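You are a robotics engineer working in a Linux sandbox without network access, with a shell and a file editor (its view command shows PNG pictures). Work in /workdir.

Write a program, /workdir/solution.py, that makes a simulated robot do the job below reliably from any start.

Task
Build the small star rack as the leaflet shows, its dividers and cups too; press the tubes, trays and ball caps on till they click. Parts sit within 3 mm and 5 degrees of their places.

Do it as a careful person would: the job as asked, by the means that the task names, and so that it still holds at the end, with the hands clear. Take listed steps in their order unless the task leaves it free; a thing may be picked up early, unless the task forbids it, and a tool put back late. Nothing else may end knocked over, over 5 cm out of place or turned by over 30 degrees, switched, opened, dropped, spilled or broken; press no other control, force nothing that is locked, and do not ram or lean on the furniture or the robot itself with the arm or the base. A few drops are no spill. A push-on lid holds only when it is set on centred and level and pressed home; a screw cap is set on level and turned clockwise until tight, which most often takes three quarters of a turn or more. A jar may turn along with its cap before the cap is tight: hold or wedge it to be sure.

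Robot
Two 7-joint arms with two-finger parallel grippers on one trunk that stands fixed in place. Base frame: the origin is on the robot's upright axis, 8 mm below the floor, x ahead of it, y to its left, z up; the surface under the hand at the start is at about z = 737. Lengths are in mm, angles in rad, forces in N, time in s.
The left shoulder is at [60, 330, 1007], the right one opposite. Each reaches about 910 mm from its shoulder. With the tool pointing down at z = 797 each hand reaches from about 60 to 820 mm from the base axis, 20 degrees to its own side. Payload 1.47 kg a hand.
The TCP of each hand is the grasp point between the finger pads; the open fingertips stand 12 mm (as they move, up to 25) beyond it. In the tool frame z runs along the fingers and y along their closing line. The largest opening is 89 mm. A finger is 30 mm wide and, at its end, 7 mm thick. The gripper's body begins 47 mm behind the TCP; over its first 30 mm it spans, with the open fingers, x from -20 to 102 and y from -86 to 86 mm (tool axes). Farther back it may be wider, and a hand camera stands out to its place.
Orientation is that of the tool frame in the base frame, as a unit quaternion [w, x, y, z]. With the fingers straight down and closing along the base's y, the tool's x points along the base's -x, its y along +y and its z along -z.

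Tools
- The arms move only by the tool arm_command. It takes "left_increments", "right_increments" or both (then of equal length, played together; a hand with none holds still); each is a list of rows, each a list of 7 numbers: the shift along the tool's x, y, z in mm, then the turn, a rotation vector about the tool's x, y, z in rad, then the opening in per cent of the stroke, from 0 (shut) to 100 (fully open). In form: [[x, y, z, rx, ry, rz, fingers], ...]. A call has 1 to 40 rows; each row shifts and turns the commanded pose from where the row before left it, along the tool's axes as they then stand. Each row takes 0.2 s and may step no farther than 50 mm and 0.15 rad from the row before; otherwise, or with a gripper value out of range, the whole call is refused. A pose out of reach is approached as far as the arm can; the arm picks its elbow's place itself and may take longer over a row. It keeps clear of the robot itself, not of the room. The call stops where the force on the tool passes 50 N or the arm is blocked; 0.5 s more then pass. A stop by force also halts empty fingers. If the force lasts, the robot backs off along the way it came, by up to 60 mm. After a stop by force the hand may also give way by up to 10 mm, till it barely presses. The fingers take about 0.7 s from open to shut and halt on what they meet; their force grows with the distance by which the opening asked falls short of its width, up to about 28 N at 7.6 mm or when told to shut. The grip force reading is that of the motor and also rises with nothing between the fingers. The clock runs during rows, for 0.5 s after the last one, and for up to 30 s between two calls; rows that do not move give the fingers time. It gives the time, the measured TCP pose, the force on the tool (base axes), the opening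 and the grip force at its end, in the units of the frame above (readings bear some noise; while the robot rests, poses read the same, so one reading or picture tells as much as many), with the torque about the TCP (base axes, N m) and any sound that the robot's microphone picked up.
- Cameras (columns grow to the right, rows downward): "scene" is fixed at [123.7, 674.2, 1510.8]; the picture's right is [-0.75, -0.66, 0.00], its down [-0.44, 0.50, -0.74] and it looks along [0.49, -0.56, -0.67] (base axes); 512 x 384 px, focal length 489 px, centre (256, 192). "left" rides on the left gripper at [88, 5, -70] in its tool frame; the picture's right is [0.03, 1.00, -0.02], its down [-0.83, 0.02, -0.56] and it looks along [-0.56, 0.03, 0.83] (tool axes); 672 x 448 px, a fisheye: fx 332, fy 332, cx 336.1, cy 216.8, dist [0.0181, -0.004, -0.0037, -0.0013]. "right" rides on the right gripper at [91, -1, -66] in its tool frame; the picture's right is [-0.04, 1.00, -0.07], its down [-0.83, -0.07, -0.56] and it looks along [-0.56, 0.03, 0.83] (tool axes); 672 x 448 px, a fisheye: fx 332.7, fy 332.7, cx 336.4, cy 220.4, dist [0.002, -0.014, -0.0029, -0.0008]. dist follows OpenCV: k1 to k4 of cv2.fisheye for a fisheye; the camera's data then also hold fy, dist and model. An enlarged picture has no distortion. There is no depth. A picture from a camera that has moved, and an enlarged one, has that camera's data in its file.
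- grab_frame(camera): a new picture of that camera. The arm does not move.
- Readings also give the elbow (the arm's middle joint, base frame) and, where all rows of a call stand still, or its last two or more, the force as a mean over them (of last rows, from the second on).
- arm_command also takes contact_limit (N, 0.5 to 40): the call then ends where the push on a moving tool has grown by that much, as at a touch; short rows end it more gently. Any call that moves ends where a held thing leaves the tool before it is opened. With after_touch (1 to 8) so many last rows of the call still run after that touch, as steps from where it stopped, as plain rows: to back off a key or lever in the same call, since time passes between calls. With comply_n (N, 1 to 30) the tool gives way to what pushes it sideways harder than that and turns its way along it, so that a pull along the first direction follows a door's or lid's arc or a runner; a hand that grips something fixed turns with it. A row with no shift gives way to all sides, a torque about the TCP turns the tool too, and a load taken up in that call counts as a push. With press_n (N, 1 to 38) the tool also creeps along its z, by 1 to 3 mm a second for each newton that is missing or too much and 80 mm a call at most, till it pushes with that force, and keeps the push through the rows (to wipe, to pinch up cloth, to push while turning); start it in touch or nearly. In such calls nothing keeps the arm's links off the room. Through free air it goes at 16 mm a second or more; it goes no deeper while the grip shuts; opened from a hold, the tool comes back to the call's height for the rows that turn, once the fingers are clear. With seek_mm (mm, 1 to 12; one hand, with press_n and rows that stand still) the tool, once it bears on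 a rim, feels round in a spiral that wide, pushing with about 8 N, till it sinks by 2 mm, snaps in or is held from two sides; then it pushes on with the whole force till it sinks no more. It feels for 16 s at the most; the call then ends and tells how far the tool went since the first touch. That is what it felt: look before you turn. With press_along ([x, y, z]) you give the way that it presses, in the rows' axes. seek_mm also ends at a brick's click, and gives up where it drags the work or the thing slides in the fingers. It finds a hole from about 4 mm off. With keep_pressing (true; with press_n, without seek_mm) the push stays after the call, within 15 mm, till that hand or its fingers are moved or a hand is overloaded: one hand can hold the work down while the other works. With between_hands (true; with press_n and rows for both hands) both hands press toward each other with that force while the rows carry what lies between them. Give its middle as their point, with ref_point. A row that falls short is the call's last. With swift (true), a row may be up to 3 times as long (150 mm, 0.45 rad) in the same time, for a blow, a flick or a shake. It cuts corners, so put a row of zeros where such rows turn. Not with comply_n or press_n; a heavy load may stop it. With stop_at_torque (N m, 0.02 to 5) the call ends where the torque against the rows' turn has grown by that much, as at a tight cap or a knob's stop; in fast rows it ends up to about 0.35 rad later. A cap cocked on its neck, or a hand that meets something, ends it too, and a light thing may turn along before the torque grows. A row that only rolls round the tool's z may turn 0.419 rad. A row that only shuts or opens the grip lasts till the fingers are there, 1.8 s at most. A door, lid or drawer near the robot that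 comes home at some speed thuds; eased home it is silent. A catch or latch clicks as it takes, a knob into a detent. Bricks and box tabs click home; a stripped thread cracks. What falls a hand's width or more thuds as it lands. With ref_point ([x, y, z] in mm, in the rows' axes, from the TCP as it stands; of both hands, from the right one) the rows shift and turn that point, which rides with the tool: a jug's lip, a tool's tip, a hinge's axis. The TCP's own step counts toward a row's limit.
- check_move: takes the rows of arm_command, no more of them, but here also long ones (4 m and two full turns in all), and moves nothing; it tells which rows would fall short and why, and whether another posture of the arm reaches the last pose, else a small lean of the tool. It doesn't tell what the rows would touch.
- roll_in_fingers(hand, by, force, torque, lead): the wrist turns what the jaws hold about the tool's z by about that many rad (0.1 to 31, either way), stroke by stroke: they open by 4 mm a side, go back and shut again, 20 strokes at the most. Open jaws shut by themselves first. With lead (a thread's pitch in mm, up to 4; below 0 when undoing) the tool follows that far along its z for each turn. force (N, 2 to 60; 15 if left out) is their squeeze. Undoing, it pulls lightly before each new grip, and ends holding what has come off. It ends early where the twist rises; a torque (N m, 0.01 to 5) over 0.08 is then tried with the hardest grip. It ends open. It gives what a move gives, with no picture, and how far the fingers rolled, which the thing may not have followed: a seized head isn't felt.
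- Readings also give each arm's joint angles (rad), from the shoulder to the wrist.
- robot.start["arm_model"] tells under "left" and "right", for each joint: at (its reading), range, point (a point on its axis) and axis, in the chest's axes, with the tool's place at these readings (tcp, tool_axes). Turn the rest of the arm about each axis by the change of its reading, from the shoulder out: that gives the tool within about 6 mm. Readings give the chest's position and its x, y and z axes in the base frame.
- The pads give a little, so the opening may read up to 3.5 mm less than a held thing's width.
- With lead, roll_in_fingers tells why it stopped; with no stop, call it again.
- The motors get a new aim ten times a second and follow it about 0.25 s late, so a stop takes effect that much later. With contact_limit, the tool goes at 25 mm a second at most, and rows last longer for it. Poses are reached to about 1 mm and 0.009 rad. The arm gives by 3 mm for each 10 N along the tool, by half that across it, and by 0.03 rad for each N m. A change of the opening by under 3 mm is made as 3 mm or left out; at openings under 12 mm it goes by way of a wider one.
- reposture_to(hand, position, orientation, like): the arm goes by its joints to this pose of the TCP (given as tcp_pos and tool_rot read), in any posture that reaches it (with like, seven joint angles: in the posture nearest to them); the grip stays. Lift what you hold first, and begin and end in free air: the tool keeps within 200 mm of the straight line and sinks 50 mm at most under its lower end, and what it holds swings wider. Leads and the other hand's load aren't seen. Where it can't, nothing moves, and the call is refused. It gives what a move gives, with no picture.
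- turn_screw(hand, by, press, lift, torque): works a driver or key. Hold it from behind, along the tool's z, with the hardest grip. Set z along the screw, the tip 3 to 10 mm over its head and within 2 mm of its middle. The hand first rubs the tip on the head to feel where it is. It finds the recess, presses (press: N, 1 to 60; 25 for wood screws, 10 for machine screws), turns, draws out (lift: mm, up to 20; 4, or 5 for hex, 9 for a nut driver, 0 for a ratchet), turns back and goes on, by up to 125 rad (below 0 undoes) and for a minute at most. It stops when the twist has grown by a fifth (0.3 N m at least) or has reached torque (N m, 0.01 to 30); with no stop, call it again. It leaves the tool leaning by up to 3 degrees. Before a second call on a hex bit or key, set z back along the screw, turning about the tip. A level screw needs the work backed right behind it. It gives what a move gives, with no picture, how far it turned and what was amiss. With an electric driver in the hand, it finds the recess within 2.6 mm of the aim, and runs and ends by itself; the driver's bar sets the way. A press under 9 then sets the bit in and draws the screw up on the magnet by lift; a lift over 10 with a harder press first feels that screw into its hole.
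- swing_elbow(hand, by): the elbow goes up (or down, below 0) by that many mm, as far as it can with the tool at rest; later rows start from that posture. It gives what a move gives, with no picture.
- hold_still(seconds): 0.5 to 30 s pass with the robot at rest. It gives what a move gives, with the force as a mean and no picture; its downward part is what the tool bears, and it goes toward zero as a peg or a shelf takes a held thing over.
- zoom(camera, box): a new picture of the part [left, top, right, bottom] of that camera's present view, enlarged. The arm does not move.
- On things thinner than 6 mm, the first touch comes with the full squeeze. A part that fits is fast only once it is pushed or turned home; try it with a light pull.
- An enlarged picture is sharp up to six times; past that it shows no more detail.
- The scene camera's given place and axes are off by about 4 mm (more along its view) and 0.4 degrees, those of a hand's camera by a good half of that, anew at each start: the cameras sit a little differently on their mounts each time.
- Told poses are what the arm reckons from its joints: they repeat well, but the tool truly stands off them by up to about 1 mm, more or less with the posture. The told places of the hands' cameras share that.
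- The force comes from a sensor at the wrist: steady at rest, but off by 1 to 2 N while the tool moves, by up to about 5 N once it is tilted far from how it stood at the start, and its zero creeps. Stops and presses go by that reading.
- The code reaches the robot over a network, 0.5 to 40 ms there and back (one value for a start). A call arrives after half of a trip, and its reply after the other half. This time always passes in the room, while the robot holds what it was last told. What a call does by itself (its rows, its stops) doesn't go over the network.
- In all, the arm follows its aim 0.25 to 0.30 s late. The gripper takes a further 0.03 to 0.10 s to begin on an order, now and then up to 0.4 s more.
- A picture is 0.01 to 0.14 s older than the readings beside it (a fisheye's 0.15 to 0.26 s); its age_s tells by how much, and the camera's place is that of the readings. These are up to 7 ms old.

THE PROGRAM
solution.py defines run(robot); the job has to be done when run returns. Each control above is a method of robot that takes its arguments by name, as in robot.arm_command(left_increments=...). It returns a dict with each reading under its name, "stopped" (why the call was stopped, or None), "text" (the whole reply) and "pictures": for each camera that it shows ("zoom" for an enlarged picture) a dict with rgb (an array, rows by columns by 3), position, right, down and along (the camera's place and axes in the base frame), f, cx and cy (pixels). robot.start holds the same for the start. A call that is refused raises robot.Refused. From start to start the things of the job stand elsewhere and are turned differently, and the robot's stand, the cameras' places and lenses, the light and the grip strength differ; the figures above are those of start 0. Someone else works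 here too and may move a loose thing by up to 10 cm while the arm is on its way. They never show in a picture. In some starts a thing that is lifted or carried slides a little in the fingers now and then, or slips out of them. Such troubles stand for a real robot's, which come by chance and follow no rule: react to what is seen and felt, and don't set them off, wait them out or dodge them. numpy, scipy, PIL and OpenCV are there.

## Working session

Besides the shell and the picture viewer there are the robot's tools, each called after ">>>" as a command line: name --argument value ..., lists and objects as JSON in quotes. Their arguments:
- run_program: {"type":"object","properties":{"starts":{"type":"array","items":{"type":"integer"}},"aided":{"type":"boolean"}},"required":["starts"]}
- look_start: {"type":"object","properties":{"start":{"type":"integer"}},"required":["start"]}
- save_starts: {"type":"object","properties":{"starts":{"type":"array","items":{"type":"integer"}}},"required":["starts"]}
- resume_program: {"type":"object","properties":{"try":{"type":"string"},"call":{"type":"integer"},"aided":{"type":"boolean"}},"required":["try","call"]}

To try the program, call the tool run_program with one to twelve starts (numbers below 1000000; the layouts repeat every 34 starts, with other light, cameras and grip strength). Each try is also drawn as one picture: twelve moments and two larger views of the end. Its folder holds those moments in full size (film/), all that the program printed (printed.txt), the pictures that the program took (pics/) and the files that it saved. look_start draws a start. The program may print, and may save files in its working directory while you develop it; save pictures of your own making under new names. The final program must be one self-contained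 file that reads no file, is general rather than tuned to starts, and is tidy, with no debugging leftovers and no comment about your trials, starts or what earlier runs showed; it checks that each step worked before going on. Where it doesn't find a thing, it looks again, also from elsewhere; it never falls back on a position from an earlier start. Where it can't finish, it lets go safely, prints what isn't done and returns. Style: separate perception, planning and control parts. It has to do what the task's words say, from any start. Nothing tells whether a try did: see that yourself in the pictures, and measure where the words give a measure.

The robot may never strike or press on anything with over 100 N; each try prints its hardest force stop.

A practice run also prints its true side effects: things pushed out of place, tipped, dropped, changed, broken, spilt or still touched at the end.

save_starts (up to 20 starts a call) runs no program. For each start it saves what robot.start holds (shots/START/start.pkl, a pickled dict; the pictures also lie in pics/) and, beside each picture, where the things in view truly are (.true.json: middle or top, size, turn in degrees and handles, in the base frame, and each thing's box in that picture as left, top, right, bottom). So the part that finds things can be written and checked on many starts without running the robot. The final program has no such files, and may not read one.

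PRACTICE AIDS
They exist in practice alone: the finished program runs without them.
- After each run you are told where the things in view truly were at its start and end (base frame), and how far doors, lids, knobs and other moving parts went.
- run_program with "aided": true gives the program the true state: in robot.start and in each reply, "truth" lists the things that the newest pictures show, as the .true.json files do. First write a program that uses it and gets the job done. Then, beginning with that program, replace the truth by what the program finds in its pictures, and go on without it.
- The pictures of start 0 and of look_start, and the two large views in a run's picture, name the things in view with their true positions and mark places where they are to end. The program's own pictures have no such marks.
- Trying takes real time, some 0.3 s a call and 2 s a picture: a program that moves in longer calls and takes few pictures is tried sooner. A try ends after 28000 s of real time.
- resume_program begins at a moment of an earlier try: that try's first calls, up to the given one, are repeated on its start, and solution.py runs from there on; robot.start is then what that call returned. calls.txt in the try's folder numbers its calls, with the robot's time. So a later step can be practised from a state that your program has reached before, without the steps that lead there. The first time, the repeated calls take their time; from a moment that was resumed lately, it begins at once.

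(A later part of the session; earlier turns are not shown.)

```bash
cd /workdir; wc -l src/*; cat src/10_geometry.py src/20_models.py
```

```text
   245 src/10_geometry.py
   204 src/20_models.py
   240 src/30_fitting.py
   224 src/35_finding.py
   107 src/38_tumbled.py
   186 src/40_tracking.py
   101 src/50_kinematics.py
   168 src/55_terrain.py
   362 src/60_grasps.py
   163 src/70_arm.py
   347 src/75_skills.py
   165 src/80_job.py
  2512 total
import functools
import itertools
import math

import cv2
import numpy as np
from scipy import ndimage
from scipy.optimize import linear_sum_assignment
from scipy.spatial.transform import Rotation

# ======================================================================================
# GEOMETRY: poses are 4x4 matrices, lengths are in mm, angles in rad
# ======================================================================================

X, Y, Z = np.eye(3)
DEG = math.pi / 180


def pose(place=(0, 0, 0), axes=None):
    result = np.eye(4)
    result[:3, 3] = place
    if axes is not None:
        result[:3, :3] = axes
    return result


def turn(vector):
    """Rotation matrix of a rotation vector."""
    return cv2.Rodrigues(np.array(vector, float))[0]


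def turn_of(axes):
    """Rotation vector of a rotation matrix."""
    return Rotation.from_matrix(axes[:3, :3]).as_rotvec()


def level_pose(x, y, z, yaw=0.0):
    return pose((x, y, z), turn(Z * yaw))


def spins(count):
    """So many even turns about z."""
    return np.array([level_pose(0, 0, 0, 2 * math.pi * k / count) for k in range(count)])


def inverse(t):
    return pose(-t[:3, :3].T @ t[:3, 3], t[:3, :3].T)


def apply(t, points):
    return np.asarray(points, float) @ t[:3, :3].T + t[:3, 3]


def apply_each(poses, points):
    """The points as each of many poses places them: poses by points by 3."""
    return points @ poses[:, :3, :3].transpose(0, 2, 1) + poses[:, None, :3, 3]


def shifted(t, shift):
    result = np.array(t)
    result[..., :3, 3] += shift
    return result


def length(vectors):
    return np.sqrt(np.sum(np.square(vectors), axis=-1))


def unit(vectors):
    vectors = np.asarray(vectors, float)
    return vectors / np.maximum(length(vectors), 1e-9)[..., None]


def angle_between(a, b):
    return math.atan2(length(np.cross(a, b)), float(np.dot(a, b)))


def swing(a, b):
    """The smallest rotation that takes direction a to direction b."""
    axis = np.cross(a, b)
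    if length(axis) < 1e-9:
        axis = np.cross(a, X if abs(a[0]) < 0.9 else Y)
    return turn(unit(axis) * angle_between(a, b))


def yaw_of(t):
    return math.atan2(t[1, 0], t[0, 0])


def tilt_of(t):
    return angle_between(t[:3, 2], Z)


def wrap(angle, period=2 * math.pi):
    return (angle + period / 2) % period - period / 2


def between(a, b, share):
    """The pose that lies a share of the way from a to b."""
    return pose(a[:3, 3] + share * (b[:3, 3] - a[:3, 3]), a[:3, :3] @ turn(share * turn_of(a[:3, :3].T @ b[:3, :3])))


def gap_between(a, b):
    """Distance and angle between two poses."""
    return float(length(a[:3, 3] - b[:3, 3])), float(length(turn_of(a[:3, :3].T @ b[:3, :3])))


def grid(*ranges):
    return np.stack(np.meshgrid(*ranges, indexing="ij"), -1).reshape(-1, len(ranges))


def steps(reach, step):
    """Evenly spaced values from -reach to reach, with 0 among them."""
    count = math.ceil(reach / step - 1e-9)
    return np.linspace(-reach, reach, 2 * count + 1)


class Shape:
    """Solids (boxes, rods and balls) for hiding and clearance, and edges for fitting to pictures."""

    def __init__(self):
        self.frames = np.zeros((0, 4, 4))
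        self.halves = np.zeros((0, 3))
        self.rounds = np.zeros((0, 3), bool)
        self.points = np.zeros((0, 3))
        self.tangents = np.zeros((0, 3))
        self.flanks = []
        self.domes = []

    def solid(self, centre, half, round_axes=(0, 0, 0), axes=None):
        self.frames = np.concatenate([self.frames, [pose(centre, axes)]])
        self.halves = np.vstack([self.halves, half])
        self.rounds = np.vstack([self.rounds, np.array(round_axes, bool)])
        return self

    def box(self, xs, ys, zs):
        spans = np.array([xs, ys, zs], float)
        return self.solid(spans.mean(1), np.abs(spans[:, 1] - spans[:, 0]) / 2)

    def rod(self, x, y, zs, radius, outlined=True):
        if outlined:
            self.flanks.append((np.array([x, y, zs[0]], float), np.array([x, y, zs[1]], float), radius))
        return self.solid((x, y, np.mean(zs)), (radius, radius, abs(zs[1] - zs[0]) / 2), (1, 1, 0))

    def ball(self, centre, radius):
        self.domes.append((np.array(centre, float), radius))
        return self.solid(centre, [radius] * 3, (1, 1, 1))

    def edge(self, corners, closed=False, spacing=1.0):
        corners = np.array(corners, float)
        ends = np.roll(corners, -1, 0) if closed else corners[1:]
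        for a, b in zip(corners, ends):
            count = max(1, round(length(b - a) / spacing))
            shares = (np.arange(count) + 0.5) / count
            self.points = np.vstack([self.points, a + shares[:, None] * (b - a)])
            self.tangents = np.vstack([self.tangents, np.tile(unit(b - a), (count, 1))])
        return self

    def ring(self, x, y, z, radius, count=40):
        angles = np.arange(count) * 2 * math.pi / count
        outward = np.outer(np.cos(angles), X) + np.outer(np.sin(angles), Y)
        self.points = np.vstack([self.points, (x, y, z) + radius * outward])
        self.tangents = np.vstack([self.tangents, np.cross(Z, outward)])
        return self

    def add_solids(self, other, at):
        self.frames = np.concatenate([self.frames, at @ other.frames])
        self.halves = np.vstack([self.halves, other.halves])
        self.rounds = np.vstack([self.rounds, other.rounds])
        return self

    def add(self, other, at):
        self.add_solids(other, at)
        self.points = np.vstack([self.points, apply(at, other.points)])
        self.tangents = np.vstack([self.tangents, other.tangents @ at[:3, :3].T])
        self.flanks += [(apply(at, a), apply(at, b), radius) for a, b, radius in other.flanks]
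        self.domes += [(apply(at, centre), radius) for centre, radius in other.domes]
        return self

    def distance(self, points):
        """Signed distance of each point from the nearest solid."""
        local = (points[None] - self.frames[:, None, :3, 3]) @ self.frames[:, :3, :3]
        rounds = self.rounds[:, None]
        radial = length(local * rounds)[..., None] - self.halves[:, None, :1]
        excess = np.where(rounds, np.where(X > 0, radial, -np.inf), np.abs(local) - self.halves[:, None])
        return (length(np.maximum(excess, 0)) + np.minimum(excess.max(-1), 0)).min(0)

    def hides(self, points, eye, grow=-0.12):
        """Whether a solid, grown by that much, lies between each point and the eye."""
        hidden = np.zeros(len(points), bool)
        if not len(self.frames) or not len(points):
            return hidden
        centres = self.frames[:, :3, 3] - eye
        radii = length(self.halves + max(grow, 0))
        along = centres @ unit(points - eye).T
        passes = (along > -radii[:, None]) & (along ** 2 > (np.sum(centres ** 2, 1) - radii ** 2)[:, None])
        solids, rays = np.nonzero(passes)
        frames, rounds = self.frames[solids], self.rounds[solids]
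        start = np.einsum("ni,nij->nj", points[rays] - frames[:, :3, 3], frames[:, :3, :3])
        way = np.einsum("ni,nij->nj", eye - points[rays], frames[:, :3, :3])
        way[np.abs(way) < 1e-9] = 1e-9
        halves = np.maximum(self.halves[solids] + grow, 0.01)
        near, far = (-halves - start) / way, (halves - start) / way
        enter, leave = np.minimum(near, far).max(-1), np.maximum(near, far).min(-1)
        start, way = start * rounds, way * rounds
        a, b = (way * way).sum(-1) + 1e-12, (start * way).sum(-1)
        square = b * b - a * ((start * start).sum(-1) - halves[:, 0] ** 2)
        root = np.sqrt(np.maximum(square, 0))
        enter, leave = np.maximum(enter, (-b - root) / a), np.minimum(leave, (-b + root) / a)
        hidden[rays[(square > 0) & (np.maximum(enter, 0) < np.minimum(leave, 1))]] = True
        return hidden

    def outline(self, eye):
        """Points and tangents of all edges, with the contours of round solids as seen from the eye."""
        points, tangents = [self.points], [self.tangents]
        for a, b, radius in self.flanks:
            axis = unit(b - a)
            across = eye - a - axis * np.dot(eye - a, axis)
            ratio = radius / max(length(across), 1e-9)
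            if ratio < 0.9:
                count = max(2, round(length(b - a)))
                line = a + np.outer((np.arange(count) + 0.5) / count, b - a) + radius * ratio * unit(across)
                side = radius * math.sqrt(1 - ratio ** 2) * np.cross(axis, unit(across))
                points += [line + side, line - side]
                tangents.append(np.tile(axis, (2 * count, 1)))
        for centre, radius in self.domes:
            ratio = min(radius / length(eye - centre), 0.9)
            rim = Shape().ring(0, 0, radius * ratio, radius * math.sqrt(1 - ratio ** 2), 64)
            axes = swing(Z, unit(eye - centre))
            points.append(centre + rim.points @ axes.T)
            tangents.append(rim.tangents @ axes.T)
        return np.vstack(points), np.vstack(tangents)

    def skin(self, spacing):
        """Points spread over the surface of every solid."""
        points = []
        for frame, half, rounds in zip(self.frames, self.halves, self.rounds):
            local = grid(*[np.linspace(-1, 1, max(2 + r, math.ceil(2 * h / spacing) + 1)) for h, r in zip(half, rounds)])
            local = local[np.abs(local).max(1) > 0.999]
            if rounds.any():
                local[:, rounds] = unit(local[:, rounds]) * np.abs(local[:, rounds]).max(1)[:, None]
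            points.append(apply(frame, local * half))
        return np.vstack(points)


# ======================================================================================
# MODELS: the kit and the hand. A part's origin is the middle of its foot, its z points up.
# ======================================================================================

POSTS = np.array([(88.0, 60.0), (-88.0, 60.0), (-88.0, -60.0), (88.0, -60.0)])
PEG, FLOOR_TOP, RIM, TRAY_HEIGHT = 12.0, 16.0, 48.0, 60.0
SLOT_PITCH, RIB_TOP = 40.0, 44.0
TUBE_LENGTH, TUBE_RADIUS = 70.0, 8.0
TIER = RIM + TUBE_LENGTH - PEG
BALL_HEIGHT, BALL_RADIUS, SLEEVE_RADIUS = 17.5, 10.5, 8.35
DIVIDER_HEIGHT = 43.0
CUP_HEIGHT, HOOK_GAP_X, HOOK_UNDERSIDE, HOOK_LIP = 46.0, -21.5, 43.0, 31.0
BOARD_HALF, BOARD_THICKNESS, BOARD_GUESS = np.array((175.0, 400.0)), 8.0, 737.0
STROKE = 88.8


def star(centre, across, up, outer, inner):
    return [centre + (inner if k % 2 else outer) * (math.sin(k * math.pi / 5) * across + math.cos(k * math.pi / 5) * up)
            for k in range(10)]


def rounded_rectangle(a, b, radius, centre=(0, 0, 0), first=X, second=Y):
    """Corners of a rounded rectangle with half sides a and b, starting on the side of +first."""
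    corners = []
    for k, (u, v) in enumerate(((1, 1), (-1, 1), (-1, -1), (1, -1))):
        for angle in np.linspace(k, k + 1, 4) * math.pi / 2:
            corners.append(centre + (u * (a - radius) + radius * math.cos(angle)) * first
                           + (v * (b - radius) + radius * math.sin(angle)) * second)
    return corners


def tray_shape():
    shape = Shape().box((-88, 88), (-60, 60), (PEG, FLOOR_TOP))
    for x, y in POSTS:
        shape.rod(x, y, (PEG, RIM), 8).rod(x, y, (RIM, 58.5), 5).rod(x, y, (1.5, PEG), 5).rod(x, y, (0, TRAY_HEIGHT), 3.5, False)
        for z, radius in ((1.5, 5), (PEG, 8), (RIM, 8), (58.5, 5), (TRAY_HEIGHT, 3.5)):
            shape.ring(x, y, z, radius)
    for side in (-1, 1):
        shape.box((-88, 88), (side * 58.5, side * 61.5), (PEG, RIM)).box((side * 86.5, side * 89.5), (-60, 60), (PEG, RIM))
        for out, z in ((-1.5, FLOOR_TOP), (-1.5, RIM), (1.5, RIM), (1.5, PEG)):
            shape.edge([(-80, side * (60 + out), z), (80, side * (60 + out), z)])
            shape.edge([(side * (88 + out), -52, z), (side * (88 + out), 52, z)])
        for out in (-1.5, 1.5):
            for x in (-60, -20, 20, 60):
                shape.edge(star(np.array((x, side * (60 + out), 32)), X, Z, 7.7, 3.3), True, 2.5)
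            for y in (-33, 0, 33):
                shape.edge(star(np.array((side * (88 + out), y, 32)), Y, Z, 7.7, 3.3), True, 2.5)
        for x in (-SLOT_PITCH, 0, SLOT_PITCH):
            shape.box((x - 4.9, x + 4.9), (side * 53.5, side * 58.5), (FLOOR_TOP, RIB_TOP))
        for y in (-24.5, 24.5):
            shape.box((side * 86.5, side * 89.5), (y - 2.5, y + 2.5), (RIM, RIM + 4))
    for row in range(6):
        for column in range(7 - row % 2):
            centre = np.array((20 * (column - 3 + row % 2 / 2), 17.5 * (row - 2.5), FLOOR_TOP))
            shape.edge(star(centre, X, Y, 5.2, 2.0), True, 1.8)
    return shape


def tube_shape():
    shape = Shape().rod(0, 0, (0, TUBE_LENGTH), TUBE_RADIUS)
    for z in (0, TUBE_LENGTH):
        shape.ring(0, 0, z, TUBE_RADIUS, 50).ring(0, 0, z, 6.1, 24).ring(0, 0, z + (0.1 if z == 0 else -0.1), 5.5, 16)
    return shape


def cap_shape():
    shape = Shape().rod(0, 0, (0, 12), SLEEVE_RADIUS).ball((0, 0, BALL_HEIGHT), BALL_RADIUS)
    return shape.ring(0, 0, 0, SLEEVE_RADIUS, 50).ring(0, 0, 0, 6.1, 24)


def divider_shape():
    half = [(56.5, 0), (57.9, 2), (57.9, 30), (20, 30), (15, DIVIDER_HEIGHT)]
    contour = half + [(-y, z) for y, z in half[::-1]]
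    shape = Shape().box((-1.55, 1.55), (-57.9, 57.9), (0, 30)).box((-1.55, 1.55), (-15, 15), (30, DIVIDER_HEIGHT))
    shape.box((-1.55, 1.55), (-17.5, 17.5), (30, 36.5))
    for x in (-1.55, 1.55):
        shape.edge([(x, y, z) for y, z in contour], True)
    for y, z in contour:
        shape.edge([(-1.55, y, z), (1.55, y, z)])
    return shape


def cup_shape():
    """The hook is on the side of -x."""
    shape = Shape().box((-17.2, 17.2), (-26.3, 26.3), (0, 2))
    shape.edge(rounded_rectangle(19, 28, 5, Z * 45.3), True).edge(rounded_rectangle(17.2, 26.3, 3.5, Z * 45.5), True)
    shape.edge(rounded_rectangle(19, 28, 5, Z * 1.2), True)
    for side in (-1, 1):
        shape.box((side * 17.2, side * 19), (-24, 24), (0, 45.5)).box((-15, 15), (side * 26.3, side * 28), (0, 45.5))
        shape.edge([(-24, side * 20, HOOK_LIP), (-24, side * 20, HOOK_UNDERSIDE), (-19.5, side * 20, HOOK_UNDERSIDE)])
        for end in (-1, 1):
            shape.solid((side * 16.8, end * 25.8, 22.75), (0.9, 2.6, 22.75), axes=turn(Z * side * end * math.pi / 4))
    shape.box((-26.6, -19), (-20, 20), (HOOK_UNDERSIDE, 45.5)).box((-26, -24), (-20, 20), (HOOK_LIP, HOOK_UNDERSIDE))
    shape.edge([(-20, -20, 45.5), (-26.6, -20, 45.5), (-26.6, 20, 45.5), (-20, 20, 45.5)])
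    return shape.edge([(-26, -20, 43), (-26, -20, HOOK_LIP), (-26, 20, HOOK_LIP), (-26, 20, 43)])


def board_shape():
    """The board that the kit lies on; its origin is the middle of its top."""
    a, b = BOARD_HALF
    shape = Shape().box((-a, a), (-b, b), (-BOARD_THICKNESS, 0))
    return shape.edge([(a, b, 0), (-a, b, 0), (-a, -b, 0), (a, -b, 0)], True, 5.0)


def stands_shape():
    """The small blocks and pegs that are fixed to the board."""
    shape = Shape()
    for x, y in itertools.product((-85, -135), (-115, -35, 35, 115)):
        shape.box((x - 10, x + 10), (y - 7, y + 7), (0, 13))
    for side, y in itertools.product((-1, 1), (195, 245, 295, 345)):
        shape.rod(-45, side * y, (0, 13), 6, False)
    return shape


SHAPES = {"tray": tray_shape(), "tube": tube_shape(), "cap": cap_shape(), "divider": divider_shape(), "cup": cup_shape()}
BOARD, STANDS = board_shape(), stands_shape()
SKINS = {kind: shape.skin(1.0) for kind, shape in SHAPES.items()}
HULLS = {kind: shape.skin(9.0) for kind, shape in SHAPES.items()}
ROUND = ("tube", "cap")
# The moves that bring each kind onto itself.
SYMMETRIES = {"tray": spins(2), "divider": spins(2), "cup": spins(1), "cap": spins(24),
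              "tube": np.concatenate([spins(24), pose(Z * TUBE_LENGTH, turn(Y * math.pi)) @ spins(24)])}


def nearest_like(kind, goal, at):
    """Of the poses in which a part looks as it does at a goal, the one nearest to a given pose."""
    goal = max(goal @ SYMMETRIES[kind], key=lambda other: np.sum(other[:3, :3] * at[:3, :3]))
    return pose(goal[:3, 3], swing(at[:3, 2], goal[:3, 2]) @ at[:3, :3]) if kind in ROUND else goal


def offset_between(kind, a, b):
    """How far the most displaced point of a part is apart in two poses."""
    return length(apply(nearest_like(kind, a, b), HULLS[kind]) - apply(b, HULLS[kind])).max()


class Step:
    """A step of the leaflet: parts of one colour and kind, and their seats in the frame of the base tray."""

    def __init__(self, colour, kind, tier, seats):
        self.colour, self.kind, self.tier = colour, kind, tier
        self.seats = [shifted(seat, Z * tier * TIER) for seat in seats]

    def takes(self, part):
        return (part.colour, part.kind) == (self.colour, self.kind)


ON_POSTS = [pose((x, y, RIM)) for x, y in POSTS]
IN_OUTER_SLOTS = [pose((x, 0, FLOOR_TOP)) for x in (-SLOT_PITCH, SLOT_PITCH)]
IN_MIDDLE_SLOT = [pose(Z * FLOOR_TOP)]
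ON_SHORT_WALLS = [level_pose(0, 0, 0, yaw) @ pose((POSTS[0, 0] - HOOK_GAP_X, 0, RIM - HOOK_UNDERSIDE)) for yaw in (0, math.pi)]
LEAFLET = [
    Step("pink", "tray", 0, [pose()]),
    Step("purple", "divider", 0, IN_OUTER_SLOTS),
    Step("white", "tube", 0, ON_POSTS),
    Step("yellow", "tray", 1, [pose()]),
    Step("purple", "divider", 1, IN_MIDDLE_SLOT),
    Step("blue", "tube", 1, ON_POSTS),
    Step("orange", "tray", 2, [pose()]),
    Step("purple", "divider", 2, IN_MIDDLE_SLOT),
    Step("white", "cap", 2, ON_POSTS),
    Step("purple", "cup", 2, ON_SHORT_WALLS),
]
# What the kit holds, with the parts that are easiest to tell apart first.
KIT = {("pink", "tray"): 1, ("yellow", "tray"): 1, ("orange", "tray"): 1, ("purple", "cup"): 2,
       ("blue", "tube"): 4, ("white", "tube"): 4, ("purple", "divider"): 4, ("white", "cap"): 4}


def fingertip(opening):
    """How far the fingertips stand beyond the TCP at an opening; they swing on 55 mm links."""
    return math.sqrt(55 ** 2 - (35.47 - (STROKE - opening) / 2) ** 2) - 30.04


def finger_shape(opening):
    """Both finger plates with their pads, in the tool frame."""
    shape, tip = Shape(), fingertip(opening)
    for side in (-1, 1):
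        face, inner, outer = (side * (opening / 2 + depth) for depth in (0.0, 2.0, 7.0))
        shape.edge(rounded_rectangle(14.55, 20.4, 2.9, np.array((0, face, tip - 21.8)), X, Z), True)
        shape.box((-14.5, 14.5), (face, inner), (tip - 39.3, tip - 4.3)).box((-11.6, 11.6), (face, inner), (tip - 42.2, tip - 1.4))
        for y in (inner, outer):
            nose = rounded_rectangle(15.9, 21, 4, np.array((0, y, tip - 21)), X, Z)[:8]
            shape.edge([(15.9, y, tip - 40)] + nose + [(-15.9, y, tip - 40)])
        shape.box((-15.9, 15.9), (inner, outer), (tip - 42, tip - 4)).box((-11.9, 11.9), (inner, outer), (tip - 4, tip))
        shape.box((-9.5, 9.5), (outer, side * (opening / 2 + 13.5)), (tip - 44, tip - 10))
        shape.flanks.append((np.array((11.9, inner, tip - 4)), np.array((11.9, outer, tip - 4)), 4.0))
    return shape


def hand_shape(opening, mount):
    """The whole hand as solids in the tool frame; mount is the pose of its camera there."""
    shape, tip = finger_shape(opening), fingertip(opening)
    elbow = np.array((44 + 0.42 * opening, -43 - 0.25 * opening))
    for side in (-1, 1):
        knuckle = np.array((opening / 2 + 11, tip - 44))
        span = elbow - knuckle
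        centre = (knuckle + elbow) / 2
        shape.solid((0, side * centre[0], centre[1]), (14, length(span) / 2 + 9, 10),
                    axes=turn(X * side * math.atan2(span[1], span[0])))
    shape.box((-27, 27), (-52, 52), (-80, -47)).box((-35, 35), (-52, 52), (-148, -80)).box((-57, -34), (-18, 18), (-119, -77))
    shape.rod(0, 0, (-185, -148), 42, False).box((-12, 12), (-54, 54), (-175, -152))
    shape.solid(apply(mount, (0, 0, -14)), (13, 13, 12), axes=mount[:3, :3])
    return shape.solid((60, mount[1, 3], -103), (34, 6, 6), axes=turn(Y * -32 * DEG))
```

```bash
cd /workdir; cat src/35_finding.py src/38_tumbled.py src/40_tracking.py
```

```text
# ======================================================================================
# PERCEPTION: finding the board and the parts in pictures from above
# ======================================================================================

def trust(view, points, pixels):
    """How much a view counts at each point: most from nearby and from straight above."""
    way = view.eye - points
    return sample(view.open_pixels(), pixels) * (np.maximum(way[..., 2], 0) * 300 / np.sum(way * way, -1)) ** 2


LIGHT_AND_HUES = np.array([(1, 1, 1), (7, -7, 0), (0, 7, -7)]).T / 3


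def find_board(views):
    """The board's pose, from the rim of its top, all round which the colour changes in the same way."""
    xs, ys = np.arange(100, 940, 4.0), np.arange(-740, 740, 4.0)
    points = grid(xs, ys, [BOARD_GUESS]).reshape(len(xs), len(ys), 3)
    rise, total = 0.0, 0.03
    for view in views:
        pixels = view.project(points)
        weight = cv2.erode(trust(view, points, pixels), np.ones((5, 5)))[..., None]
        colours = cv2.GaussianBlur(np.log(sample(view.tones, pixels)) @ LIGHT_AND_HUES, (0, 0), 1)
        slope = np.concatenate(np.gradient(colours, axis=(0, 1)), -1)
        rise, total = rise + weight * slope / (length(slope)[..., None] + 0.015), total + weight
    rise = cv2.GaussianBlur((rise / total).astype(np.float32), (0, 0), 1)
    rim, inward, yaws = BOARD.points[::2], np.cross(Z, BOARD.tangents[::2]), steps(16, 1) * DEG
    rows, columns = slice(55, 155), slice(120, 250)
    scores = np.zeros((len(yaws), *points[rows, columns].shape))
    for score, yaw in zip(scores, yaws):
        for (i, j, _), (a, b, _) in zip(np.rint(rim @ turn(Z * yaw).T / 4).astype(int), inward @ turn(Z * yaw).T):
            window = np.roll(rise, (-i, -j), (0, 1))[rows, columns]
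            score += a * window[..., :3] + b * window[..., 3:]
    scores, best = length(scores), Fit(None)
    for k, i, j in sorted(np.argwhere(scores == ndimage.maximum_filter(scores, 7)), key=lambda peak: -scores[tuple(peak)])[:6]:
        at = level_pose(*points[rows, columns][i, j], yaws[k])
        at = search_pose(BOARD, at, views, at, (6, 6, 16), (0, 0, 0.8), 2.0)
        fit = refine_pose(BOARD, at, views, Freedom(at, [4, 4, 4], [0, 0, 1]), reaches=(4, 3, 2, 1.5))
        best = fit if fit.support > best.support + 0.08 else best
    return best


HUES = {"purple": (-25, 24), "pink": (24, 75), "orange": (82, 163), "yellow": (165, 205)}
CUES = ["purple", "pink", "orange", "yellow", "blue", "white"]
CELL, LAYER = 2.0, 4.0
TIPPED = turn(Y * 90 * DEG)

# The ways that each kind may rest on a floor, its middle over the origin, and after what turn each looks the same.
RESTS = {
    "tray": [(pose(), 180)],
    "tube": [(pose(), 0), (pose((-35, 0, TUBE_RADIUS), TIPPED), 180)],
    "cap": [(pose(), 0), (pose((-14, 0, 8.3), turn(Y * 83 * DEG)), 360)],
    "divider": [(pose(), 180), (pose((-18, 0, 1.55), TIPPED), 360)],
    "cup": [(pose(), 180), (pose((-23, 0, 19), TIPPED), 360), (pose((0, 23, 28), turn(X * 90 * DEG)), 360)],
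}
# Points of each kind that show its colour from most sides.
PROBES = {
    "tray": np.vstack([grid([-88, 88], [-60, -30, 0, 30, 60], [42]), grid([-50, 0, 50], [-60, 60], [42]), grid([-60, 60], [-35, 35], [14])]),
    "tube": np.vstack([Shape().ring(0, 0, 69.5, 6.8, 8).points, grid([0], [0], [5, 20, 35, 50, 62])]),
    "cap": np.vstack([Shape().ring(0, 0, BALL_HEIGHT, 7, 6).points, Shape().ring(0, 0, 3, 5.5, 4).points, grid([0], [0], [10, 24])]),
    "divider": np.vstack([grid([0], [-53, -35, 0, 35, 53], [4, 26]), grid([0], [-10, 10], [39])]),
    "cup": np.vstack([grid([-16, 16], [-24, 0, 24], [4, 42]), grid([0], [-26, 26], [42])]),
}


class Part:
    """A part of the kit. Once it is in the rack, seat is its pose on the base tray; it is home when that is checked."""

    def __init__(self, colour, kind, at):
        self.colour, self.kind, self.at, self.shape = colour, kind, at, SHAPES[kind]
        self.seat, self.home, self.examined, self.studied = None, False, False, False

    def __str__(self):
        return f"{self.colour} {self.kind}"

    @property
    def middle(self):
        return apply(self.at, PROBES[self.kind].mean(0))


def colour_cues(view, board):
    """For each pixel, how much it looks like each colour of the kit; colours are taken against the board's."""
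    logs = np.log(cv2.GaussianBlur(view.rgb.astype(np.float32), (0, 0), 0.9) + 6)
    points = apply(board, grid(steps(170, 6), steps(395, 6), [0]))
    pixels = view.project(points)
    weights = trust(view, points, pixels)
    if not weights.any():
        return None
    wood = sample(logs, pixels[weights > 0.15 * weights.max()])
    reference = np.median(wood, 0)
    for _ in range(3):
        off = (wood - reference).std(1)
        reference = np.median(wood[off <= 1.2 * np.median(off)], 0)
    red, green, blue = np.moveaxis(logs - reference, -1, 0)
    hue, chroma = np.arctan2(red - green, blue - green) / DEG, np.hypot(red - green, blue - green)
    cues = {name: np.clip(((high - low) / 2 - np.abs(wrap(hue - (low + high) / 2, 360))) / 6 + 0.7, 0, 1)
            * np.clip((chroma - 0.12) / (0.55 if name in ("yellow", "orange") else 0.25), 0, 1) for name, (low, high) in HUES.items()}
    cues["blue"] = np.clip((blue - red - 0.5) / 0.35, 0, 1) * np.clip((green - red - 0.08) / 0.15, 0, 1)
    cues["white"] = (np.clip((1.12 * blue - 0.68 * red - 0.08 * green - 0.06) / 0.28, 0, 1) * (1 - cues["blue"])
                     * np.clip((0.1 + green - red) / 0.08, 0, 1) * np.clip((green + 0.6) / 0.3, 0, 1))
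    return np.stack([cues[name] for name in CUES], -1).astype(np.float32)


class Overhead:
    """Colour cues of several views, brought together in level layers over a window of the table."""

    def __init__(self, views, board, middle, half):
        self.board, self.layers = board, {}
        self.cues = [(view, cues) for view in views for cues in [colour_cues(view, board)] if cues is not None]
        self.xs, self.ys = (np.arange(m - h, m + h, CELL) for m, h in zip(middle, half))
        self.cells = grid(self.xs, self.ys).reshape(len(self.xs), len(self.ys), 2)

    def layer(self, height):
        """The mean cues at about a height: colours by rows by columns."""
        level = round((height - self.board[2, 3]) / LAYER)
        if level not in self.layers:
            size = self.cells.shape[1::-1]
            xs, ys = (cv2.resize(self.cells[..., k], (size[0] // 5, size[1] // 5)) for k in (0, 1))
            points = np.dstack([xs, ys, np.full_like(xs, self.board[2, 3] + level * LAYER)])
            total, weights = 0.0, 0.02
            for view, cues in self.cues:
                pixels = view.project(points).astype(np.float32)
                weight = cv2.resize(trust(view, points, pixels).astype(np.float32), size)[..., None]
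                pixels = cv2.resize(pixels, size)
                seen = np.dstack([cv2.remap(np.ascontiguousarray(half), pixels, None, cv2.INTER_LINEAR) for half in np.dsplit(cues, 2)])
                total, weights = total + weight * seen, weights + weight
            self.layers[level] = np.ascontiguousarray(np.moveaxis(total / weights, -1, 0))
        return self.layers[level]

    def mean_cue(self, colour, points):
        """For each cell, the mean cue at these points, taken from that cell."""
        total = np.zeros(self.cells.shape[:2], np.float32)
        rows, columns = total.shape
        for x, y, z in points:
            i, j = round(x / CELL), round(y / CELL)
            total[max(-i, 0):rows - max(i, 0), max(-j, 0):columns - max(j, 0)] += \
                self.layer(z)[CUES.index(colour), max(i, 0):rows + min(i, 0), max(j, 0):columns + min(j, 0)]
        return total / len(points)

    def propose(self, colour, kind, floors, count):
        """The likeliest poses of a kind on some floors, each a height with the cells where it is the floor."""
        found = []
        for (rest, period), (height, where) in itertools.product(RESTS[kind], floors):
            inside = apply(shifted(rest, Z * height), PROBES[kind])
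            half = np.abs(inside[:, :2]).max(0) + (20 if kind == "tray" else 10)
            around = np.array(rounded_rectangle(*half, half.min() * 0.6, Z * inside[:, 2].mean()))[::2 if period == 0 else 1]
            yaws = np.arange(0, max(period, 1), min(30, 280 / half.max())) * DEG
            best, which = np.full(self.cells.shape[:2], -1.0, np.float32), np.zeros(self.cells.shape[:2], int)
            for k, yaw in enumerate(yaws):
                score = self.mean_cue(colour, inside @ turn(Z * yaw).T) - 0.7 * self.mean_cue(colour, around @ turn(Z * yaw).T)
                which[score > best] = k
                best = np.maximum(best, score)
            peaks = (best == ndimage.maximum_filter(best, 2 * round(min(half.min(), 25) / CELL / 1.3) + 1)) & (best > 0.12) & where
            found += [(best[i, j], level_pose(*self.cells[i, j], height, yaws[which[i, j]]) @ rest)
                      for i, j in sorted(np.argwhere(peaks), key=lambda cell: -best[tuple(cell)])[:count]]
        return sorted(found, key=lambda pair: -pair[0])

def best_views(views, point, count=4):
    weights = [float(trust(view, point, view.project(point))) for view in views]
    return [views[k] for k in np.argsort(weights)[::-1][:count] if weights[k] > 0.12 * max(weights)]


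def spun(at, centre, yaw):
    """A pose turned about the upright through a point."""
    return level_pose(*centre, yaw) @ shifted(at, -centre)


def fit_resting(kind, at, views, reach, turned=True):
    """Fits a part that rests on a floor near a guess; with turned, also the ways round that look much the same."""
    shape, middle = SHAPES[kind], apply(at, PROBES[kind].mean(0))
    upright = tilt_of(at) < 0.3
    round_ = upright and kind in ("tube", "cap")
    ways = {"tray": 2, "cup": 2, "cap": 1 if upright else 6}.get(kind, 1) if turned else 1
    slack = 0 if round_ else {"tray": 4, "divider": 6, "cup": 12, "tube": 10, "cap": 30}[kind]
    step = max(0.6, 1.1 / max(view.scale(middle) for view in views))
    fits = []
    for way in range(ways):
        guess = search_pose(shape, spun(at, middle, 2 * math.pi * way / ways), views, pose(middle), (reach, reach, 0), (0, 0, slack),
                            step * (1.6 if kind == "tray" else 1))
        if kind == "tray":
            guess = search_pose(shape, guess, views, pose(middle), (2, 2, 6), (4, 4, 0), 1.6 * step)
        free = Freedom(pose(middle), (3, 3, 3 if kind == "tray" else 0.5), (2, 2, 2) if kind == "tray" else (0.2, 0.2, slack))
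        fits.append(refine_pose(shape, guess, views, free, reaches=(2 * step, 1.2 * step, 0.7 * step), most=400))
    return max(fits, key=lambda fit: fit.support)


def clashes(part, others):
    """Whether a part would fill room that another one takes."""
    return any(length(part.middle - other.middle) < 200
               and (other.shape.distance(apply(inverse(other.at) @ part.at, PROBES[part.kind])) < 0.5).mean() > 0.15 for other in others)


def colour_share(overhead, part, colour):
    """How much of a colour the views show on a part."""
    points = apply(part.at, PROBES[part.kind])
    total, weights = 0.0, 1e-6
    for view, cues in overhead.cues:
        pixels = view.project(points)
        weight = trust(view, points, pixels) * ~view.blockers.hides(points, view.eye)
        total, weights = total + weight @ sample(cues[..., CUES.index(colour)], pixels), weights + weight.sum()
    return total / weights


def find_parts(overhead, colour, kind, count, known, floors):
    """Up to so many parts of one colour and kind that are not known yet."""
    views, rated = [view.mask(known) for view, _ in overhead.cues], []
    for score, at in overhead.propose(colour, kind, floors, 2 * count + 3):
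        part = Part(colour, kind, at)
        near = best_views(views, part.middle)
        if not near or clashes(part, known) or (kind == "tray" and any(merit > 1.2 for merit, _ in rated)):
            continue
        fit = fit_resting(kind, at, near, 6)
        part.at, share = fit.at, colour_share(overhead, Part(colour, kind, fit.at), colour)
        usual = tilt_of(fit.at) < 0.3 or kind == "cap"
        if fit.support > 0.38 and fit.count > 40 and share > 0.35:
            outside = (np.abs(apply(inverse(overhead.board), part.middle)[:2]) - BOARD_HALF).max()
            doubt = 0.2 * (len(near) < 2) + 0.2 * np.clip(outside / 60, 0, 1) * (kind != "tray")
            rated.append((fit.support + 0.5 * score + 0.3 * share + 0.15 * usual - doubt, part))
    found = []
    for _, part in sorted(rated, key=lambda pair: -pair[0]):
        if len(found) < count and not clashes(part, known + found):
            found.append(part)
    return found


# ======================================================================================
# PERCEPTION: parts that have fallen, and may lie or lean in any way
# ======================================================================================

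FAR = 1e4
LEAST_AREA = {"cap": 150, "tube": 250, "divider": 250, "cup": 700, "tray": 4000}


def depth_map(view, parts):
    """For each pixel, how far away the nearest of some parts is."""
    depth = np.full(view.size[::-1], FAR, np.float32)
    for part in parts:
        points = apply(part.at, SKINS[part.kind])
        pixels = view.project(points)
        inside = view.holds(pixels)
        columns, rows = np.rint(pixels[inside]).astype(int).T
        np.minimum.at(depth, (rows, columns), length(points[inside] - view.eye).astype(np.float32))
    return cv2.erode(depth, np.ones((3, 3)))


class Silhouette:
    """For each pixel of a view a vote: 1 for a colour that no known part accounts for, -1 for another colour."""

    def __init__(self, view, board, colour, known):
        self.view, self.board, self.depth = view.mask(known), board, depth_map(view, known)
        alike = cv2.erode(depth_map(view, [part for part in known if part.colour == colour]), np.ones((5, 5))) < FAR
        cues = colour_cues(view, board)
        votes = 0 if cues is None else np.minimum(3 * cues[..., CUES.index(colour)] - 1, 1)
        self.votes = (votes * view.open_pixels() * ~alike).astype(np.float32)

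    def votes_on(self, points):
        pixels = self.view.project(points)
        in_front = length(points - self.view.eye) < sample(self.depth, pixels, cv2.INTER_NEAREST) + 4
        return sample(self.votes, pixels) * in_front * self.view.holds(pixels)

    def patches(self, least):
        """Where the colour covers at least so many square mm of the table or the trays; the largest patch comes first."""
        labels, count = ndimage.label(cv2.morphologyEx(self.votes, cv2.MORPH_OPEN, np.ones((3, 3))) > 0.2)
        found = []
        for (rows, columns) in ndimage.value_indices(labels, ignore_value=0).values():
            rays = self.view.rays(np.c_[columns, rows])
            reach = np.minimum(self.depth[rows, columns], (self.view.eye[2] - self.board[2, 3]) / np.maximum(-rays[:, 2], 1e-3))
            spot = np.median(self.view.eye + (reach[:, None] - 10) * rays, 0)
            area = np.sum((reach / self.view.focal[0]) ** 2)
            if area > least and on_bare_table(apply(inverse(self.board), spot)):
                found.append((area, spot))
        return [spot for _, spot in sorted(found, key=lambda pair: -pair[0])]


def on_bare_table(local):
    """Whether a point, in the board's frame, is over the table and away from the leaflet and the things at its ends."""
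    beyond = 25 if local[1] > 50 else 220
    return -BOARD_HALF[0] - 55 < local[0] < BOARD_HALF[0] + beyond and abs(local[1]) < BOARD_HALF[1] + 160


def sphere_of_directions(count):
    heights, angles = 1 - (2 * np.arange(count) + 1) / count, np.arange(count) * 2.399963
    return np.c_[np.sqrt(1 - heights ** 2)[:, None] * np.c_[np.cos(angles), np.sin(angles)], heights]


def agreement(silhouettes, points):
    """How much the views speak for a part at each point; one view that sees nothing there outweighs the rest."""
    votes = np.array([silhouette.votes_on(points) for silhouette in silhouettes])
    local = apply(inverse(silhouettes[0].board), points)
    sunk = local[..., 2] < -2 - BOARD_THICKNESS * (np.abs(local[..., :2]) > BOARD_HALF).any(-1)
    return np.where(sunk, -1, np.maximum(votes, 0).mean(0) + 0.6 * np.minimum(votes.min(0), 0))


def climb(score, poses, radius):
    """Improves each of many poses by random steps that grow smaller; gives the poses, the best first."""
    random, rows = np.random.default_rng(0), np.arange(len(poses))
    for size in np.geomspace(3 + radius / 10, 0.7, 16):
        moves = np.tile(np.eye(4), (len(poses), 14, 1, 1))
        moves[:, 1:8, :3, 3] = random.normal(0, size, (len(poses), 7, 3))
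        moves[:, 6:, :3, :3] = Rotation.from_rotvec(random.normal(0, size / radius, (8 * len(poses), 3))).as_matrix().reshape(-1, 8, 3, 3)
        tries = poses[:, None] @ moves
        poses = tries[rows, score(tries.reshape(-1, 4, 4)).reshape(len(poses), -1).argmax(1)]
    return poses[np.argsort(-score(poses))]


def fit_tumbled(kind, silhouettes, spot):
    """Fits a part in any attitude near a spot: first into its silhouettes, then to the edges of the same views."""
    views, shape, hull = [silhouette.view for silhouette in silhouettes], SHAPES[kind], HULLS[kind]
    points = np.random.default_rng(0).permutation(SKINS[kind])[:140]
    middle, radius = points.mean(0), length(hull - hull.mean(0)).max()
    cells = spot + grid(*[np.linspace(-1, 1, 41) * (radius + 35)] * 3).reshape(41, 41, 41, 3)
    filled = ndimage.gaussian_filter(np.maximum(agreement(silhouettes, cells), 0), 1)
    if filled.max() < 0.15:
        return Fit(pose(spot))
    labels = ndimage.label(filled > 0.6 * filled.max())[0]
    centre = cells[labels == labels.flat[filled.argmax()]].mean(0)

    def score(poses):
        return agreement(silhouettes, apply_each(poses, points - middle)).mean(1)

    poses = np.array([pose(centre, swing(Z, up)) for up in sphere_of_directions(150)])
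    poses = (poses[:, None] @ spins(1 if kind in ROUND else 16)).reshape(-1, 4, 4)
    guesses = []
    for at in climb(score, poses[np.argsort(-score(poses))[:40 if kind in ROUND else 120]], radius) @ pose(-middle):
        if len(guesses) < 14 and all(offset_between(kind, at, other) > 0.25 * radius for other in guesses):
            guesses.append(at)
    fits = [refine_pose(shape, at, views, Freedom(at @ pose(middle), (3, 3, 3), (8, 8, 8 * (kind not in ROUND))), None, (3, 2, 1.4, 0.9), 250)
            for at in guesses]
    merits = [fit.support for fit in fits] + 0.5 * score(np.array([fit.at for fit in fits]) @ pose(middle))
    return fits[merits.argmax()]


# ======================================================================================
# PERCEPTION: what is known of the table, and keeping it up to date
# ======================================================================================

# The support of a fit that tells that a part is there, and of one that leaves no doubt about how it lies.
SURE, CLEAR = 0.42, 0.68


def fit_held(load, views):
    """Fits a part between the fingers, where it may have slid or turned; the pose is in the base frame."""
    shape, tool = load.part.shape, views[0].tool
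    at, pads = tool @ load.held, tool @ pose(load.grasp.pad)
    round_ = load.part.kind in ("tube", "cap")
    best = Fit(at)
    for shift, swivel, step in ((3, 4, 0.7), (12, 24, 1.3)):
        guess = search_pose(shape, at, views, pads, (shift, 0, shift), (0, swivel * (2 if load.part.kind == "cap" else 1), 0), step)
        guess = search_pose(shape, guess, views, pads, (0, 0, 0), (8, 0, 8) if load.part.kind == "cap" else (2 * (not round_), 0, 0), 0.7)
        free = Freedom(pads, (shift / 2, 0.3, shift / 2), (5, 6, 5) if load.part.kind == "cap" else (1.5, swivel / 2, 1))
        fit = refine_pose(shape, guess, views, free, at, (1.4, 0.9, 0.6, 0.4))
        if fit.support > best.support + 0.03:
            best = fit
        if best.support > 0.7:
            break
    return best


class Scene:
    """The board and the parts that are on it or in the rack; a part that is held or lost is not among them."""

    def __init__(self):
        self.board, self.parts = level_pose(505, 0, BOARD_GUESS), []

    @property
    def built(self):
        return [part for part in self.parts if part.seat is not None]

    @property
    def loose(self):
        return [part for part in self.parts if part.seat is None]

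    @property
    def rack(self):
        return self.built[0].at @ inverse(self.built[0].seat)

    @property
    def top_tray(self):
        return [part for part in self.built if part.kind == "tray"][-1]

    def others(self, part):
        return [other for other in self.parts if other is not part]

    def move_rack(self, rack):
        for part in self.built:
            part.at = rack @ part.seat

    def missing(self, held=()):
        """How many of each colour and kind are not accounted for."""
        known = [(part.colour, part.kind) for part in self.parts + list(held)]
        return {sort: count - known.count(sort) for sort, count in KIT.items() if known.count(sort) < count}

    def floors(self, cells, in_trays=True):
        """Where a part may rest, as heights, each with the cells that it covers: board, table and the trays' insides."""
        local = (cells - self.board[:2, 3]) @ self.board[:2, :2]
        outside = (np.abs(local) - BOARD_HALF).max(-1)
        top = self.board[2, 3]
        floors = [(top, outside < 4), (top - BOARD_THICKNESS, (outside > 0) & (local[..., 0] > -BOARD_HALF[0] - 55))]
        for tray in self.parts:
            if in_trays and tray.kind == "tray":
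                local = (cells - tray.at[:2, 3]) @ tray.at[:2, :2]
                floors.append((tray.at[2, 3] + FLOOR_TOP, (np.abs(local) < POSTS[0] - 5).all(-1)))
        return floors

    def find(self, views, held=(), middle=None, half=(310, 560)):
        """Adds the missing parts that some views show, within a window."""
        overhead = Overhead(views, self.board, self.board[:2, 3] if middle is None else middle[:2], half)
        for (colour, kind), count in self.missing(held).items():
            floors = self.floors(overhead.cells, middle is not None and kind != "tray")
            self.parts += find_parts(overhead, colour, kind, count, self.parts, floors)

    def level_board(self):
        """Takes the board's height from the parts that stand on it, which tell it better than its rim."""
        feet = [part.at[2, 3] for part in self.loose if part.kind != "tray" and tilt_of(part.at) < 0.1]
        feet = [foot for foot in feet if abs(foot - self.board[2, 3]) < 4]
        if len(feet) > 3:
            self.board = shifted(self.board, Z * (np.median(feet) - self.board[2, 3]))

    def least_seen(self, views, hint):
        """The spot on the table near a hint that the views show least."""
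        spots = apply(self.board, grid(steps(220, 20), steps(500, 20), [12]))
        seen = sum(trust(view, spots, view.project(spots)) * ~view.mask(self.parts).blockers.hides(spots, view.eye) for view in views)
        merit = np.exp(-length(spots[:, :2] - hint[:2]) / 220) / (0.25 + seen)
        for part in self.parts:
            merit[part.shape.distance(apply(inverse(part.at), spots)) < 8] = 0
        return spots[ndimage.uniform_filter(merit.reshape(23, -1), 5, mode="constant").argmax()]

    def come_to_rest(self, kind, at):
        """The pose in which a part rests on a floor, if a fitted pose is that near to one; else the fitted pose."""
        middle = apply(at, PROBES[kind].mean(0))
        ups = [(at @ move)[:3, :3] @ rest[2, :3] for rest, _ in RESTS[kind] for move in SYMMETRIES[kind]]
        up = max(ups, key=lambda up: up[2])
        level = pose(middle, swing(up, Z)) @ shifted(at, -middle)
        lowest = apply(level, SKINS[kind])[:, 2].min()
        gap = min((height - lowest for height, covers in self.floors(middle[:2]) if covers), key=abs, default=np.inf)
        return shifted(level, Z * gap) if offset_between(kind, shifted(level, Z * gap), at) < 4 else at

    def sightings(self, view, held):
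        """The colours of missing parts that a view shows, each with its spot."""
        return [(colour, spot) for colour, kind in self.missing(held)
                for spot in Silhouette(view, self.board, colour, self.parts).patches(LEAST_AREA[kind])[:2]]

    def find_tumbled(self, views, held, colour, spot):
        """Adds the missing part of a colour that views from several sides show at a spot, and gives it, or None."""
        silhouettes = [Silhouette(view, self.board, colour, self.parts) for view in views]
        fits = {kind: fit_tumbled(kind, silhouettes, spot) for other, kind in self.missing(held) if other == colour}
        kind = max(fits, key=lambda kind: fits[kind].support)
        if fits[kind].support < SURE or fits[kind].count < 60:
            return None
        part = Part(colour, kind, self.come_to_rest(kind, fits[kind].at))
        part.studied = True
        self.parts.append(part)
        return part

    def refit(self, part, view):
        """Fits a loose part again in a close view, and tells whether it is there as it was thought to be."""
        fit = fit_resting(part.kind, part.at, [view.mask(self.others(part))], 6, not part.studied)
        if part.studied and fit.support < CLEAR:
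            fit = refine_pose(part.shape, fit.at, [view], Freedom(pose(part.middle), (2, 2, 1), (3, 3, 3)))
        if fit.support < (SURE if part.studied else CLEAR) or fit.count < 30:
            return False
        part.at, part.examined = fit.at, True
        return True

    def forget_moved(self, view, target):
        """Drops the loose parts near a target that a view should show, and does not."""
        for part in self.loose:
            if part is not target and length(part.middle - target.middle) < 220:
                view.mask(self.others(part))
                before = edge_support(part.shape, part.at, [view])
                points = apply(part.at, PROBES[part.kind])
                in_sight = view.holds(view.project(points), 20) & ~view.blockers.hides(points, view.eye, 2.0)
                if in_sight.mean() > 0.7 and before.support < 0.33 and view.scale(part.middle) > 1.1:
                    if fit_resting(part.kind, part.at, [view], 5, False).support < 0.33:
                        self.parts.remove(part)

    def fit_rack(self, views, also=(), without=None):
        """Fits the rack by its top tray and the tubes on it, and tells whether it is still there."""
        built = [part for part in self.built if part is not without]
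        level = max(part.seat[2, 3] for part in built if part.kind == "tray")
        shape, top = Shape(), [part for part in built if part.kind in ("tray", "tube") and part.seat[2, 3] > level - 1]
        for part in top:
            shape.add(part.shape, part.seat)
        for view in views:
            view.mask([part for part in self.parts if part not in top] + list(also))
        middle = apply(self.rack, Z * (level + RIM))
        frame = level_pose(*middle, yaw_of(self.rack))
        rack = frame @ pose(-Z * (level + RIM))
        for shift, yaw, step in ((3, 1.5, 0.8), (14, 8, 1.8)):
            guess = search_pose(shape, rack, views, frame, (shift, shift, 0), (0, 0, yaw), step)
            guess = search_pose(shape, guess, views, frame, (2, 2, 3), (0, 0, 0), 0.8)
            fit = refine_pose(shape, guess, views, Freedom(frame, (shift, shift, 1.5), (0.3, 0.3, yaw)), rack)
            if fit.support > SURE + 0.1:
                break
        if fit.support > SURE:
            self.move_rack(fit.at)
        return fit.support > SURE

    def find_rack(self, view):
        """Finds the rack by its top tray where it has been moved farther, and tells whether it has."""
        tray = self.top_tray
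        overhead = Overhead([view], self.board, tray.middle[:2], (260, 260))
        found = find_parts(overhead, tray.colour, "tray", 1, self.loose, [(tray.at[2, 3], True)])
        if found:
            self.move_rack(nearest_like("tray", found[0].at, tray.at) @ inverse(tray.seat))
        return bool(found)

    def fit_seated(self, part, views):
        """Fits a part that should be at its seat, apart from the rest of the rack."""
        for view in views:
            view.mask(self.others(part))
        frame = part.at @ pose(Z * {"cup": HOOK_UNDERSIDE, "tray": PEG}.get(part.kind, 0))
        round_ = part.kind in ("tube", "cap")
        guess = search_pose(part.shape, shifted(part.at, Z * 3), views, frame, (0, 0, 6), (3, 3, 0), 0.7)
        free = Freedom(frame, (0.4, 0.4, 4) if round_ else (1, 1, 4), (1.5, 1.5, 0) if round_ else (2, 2, 1))
        return refine_pose(part.shape, guess, views, free, part.at, (1.4, 0.9, 0.6, 0.4))
```

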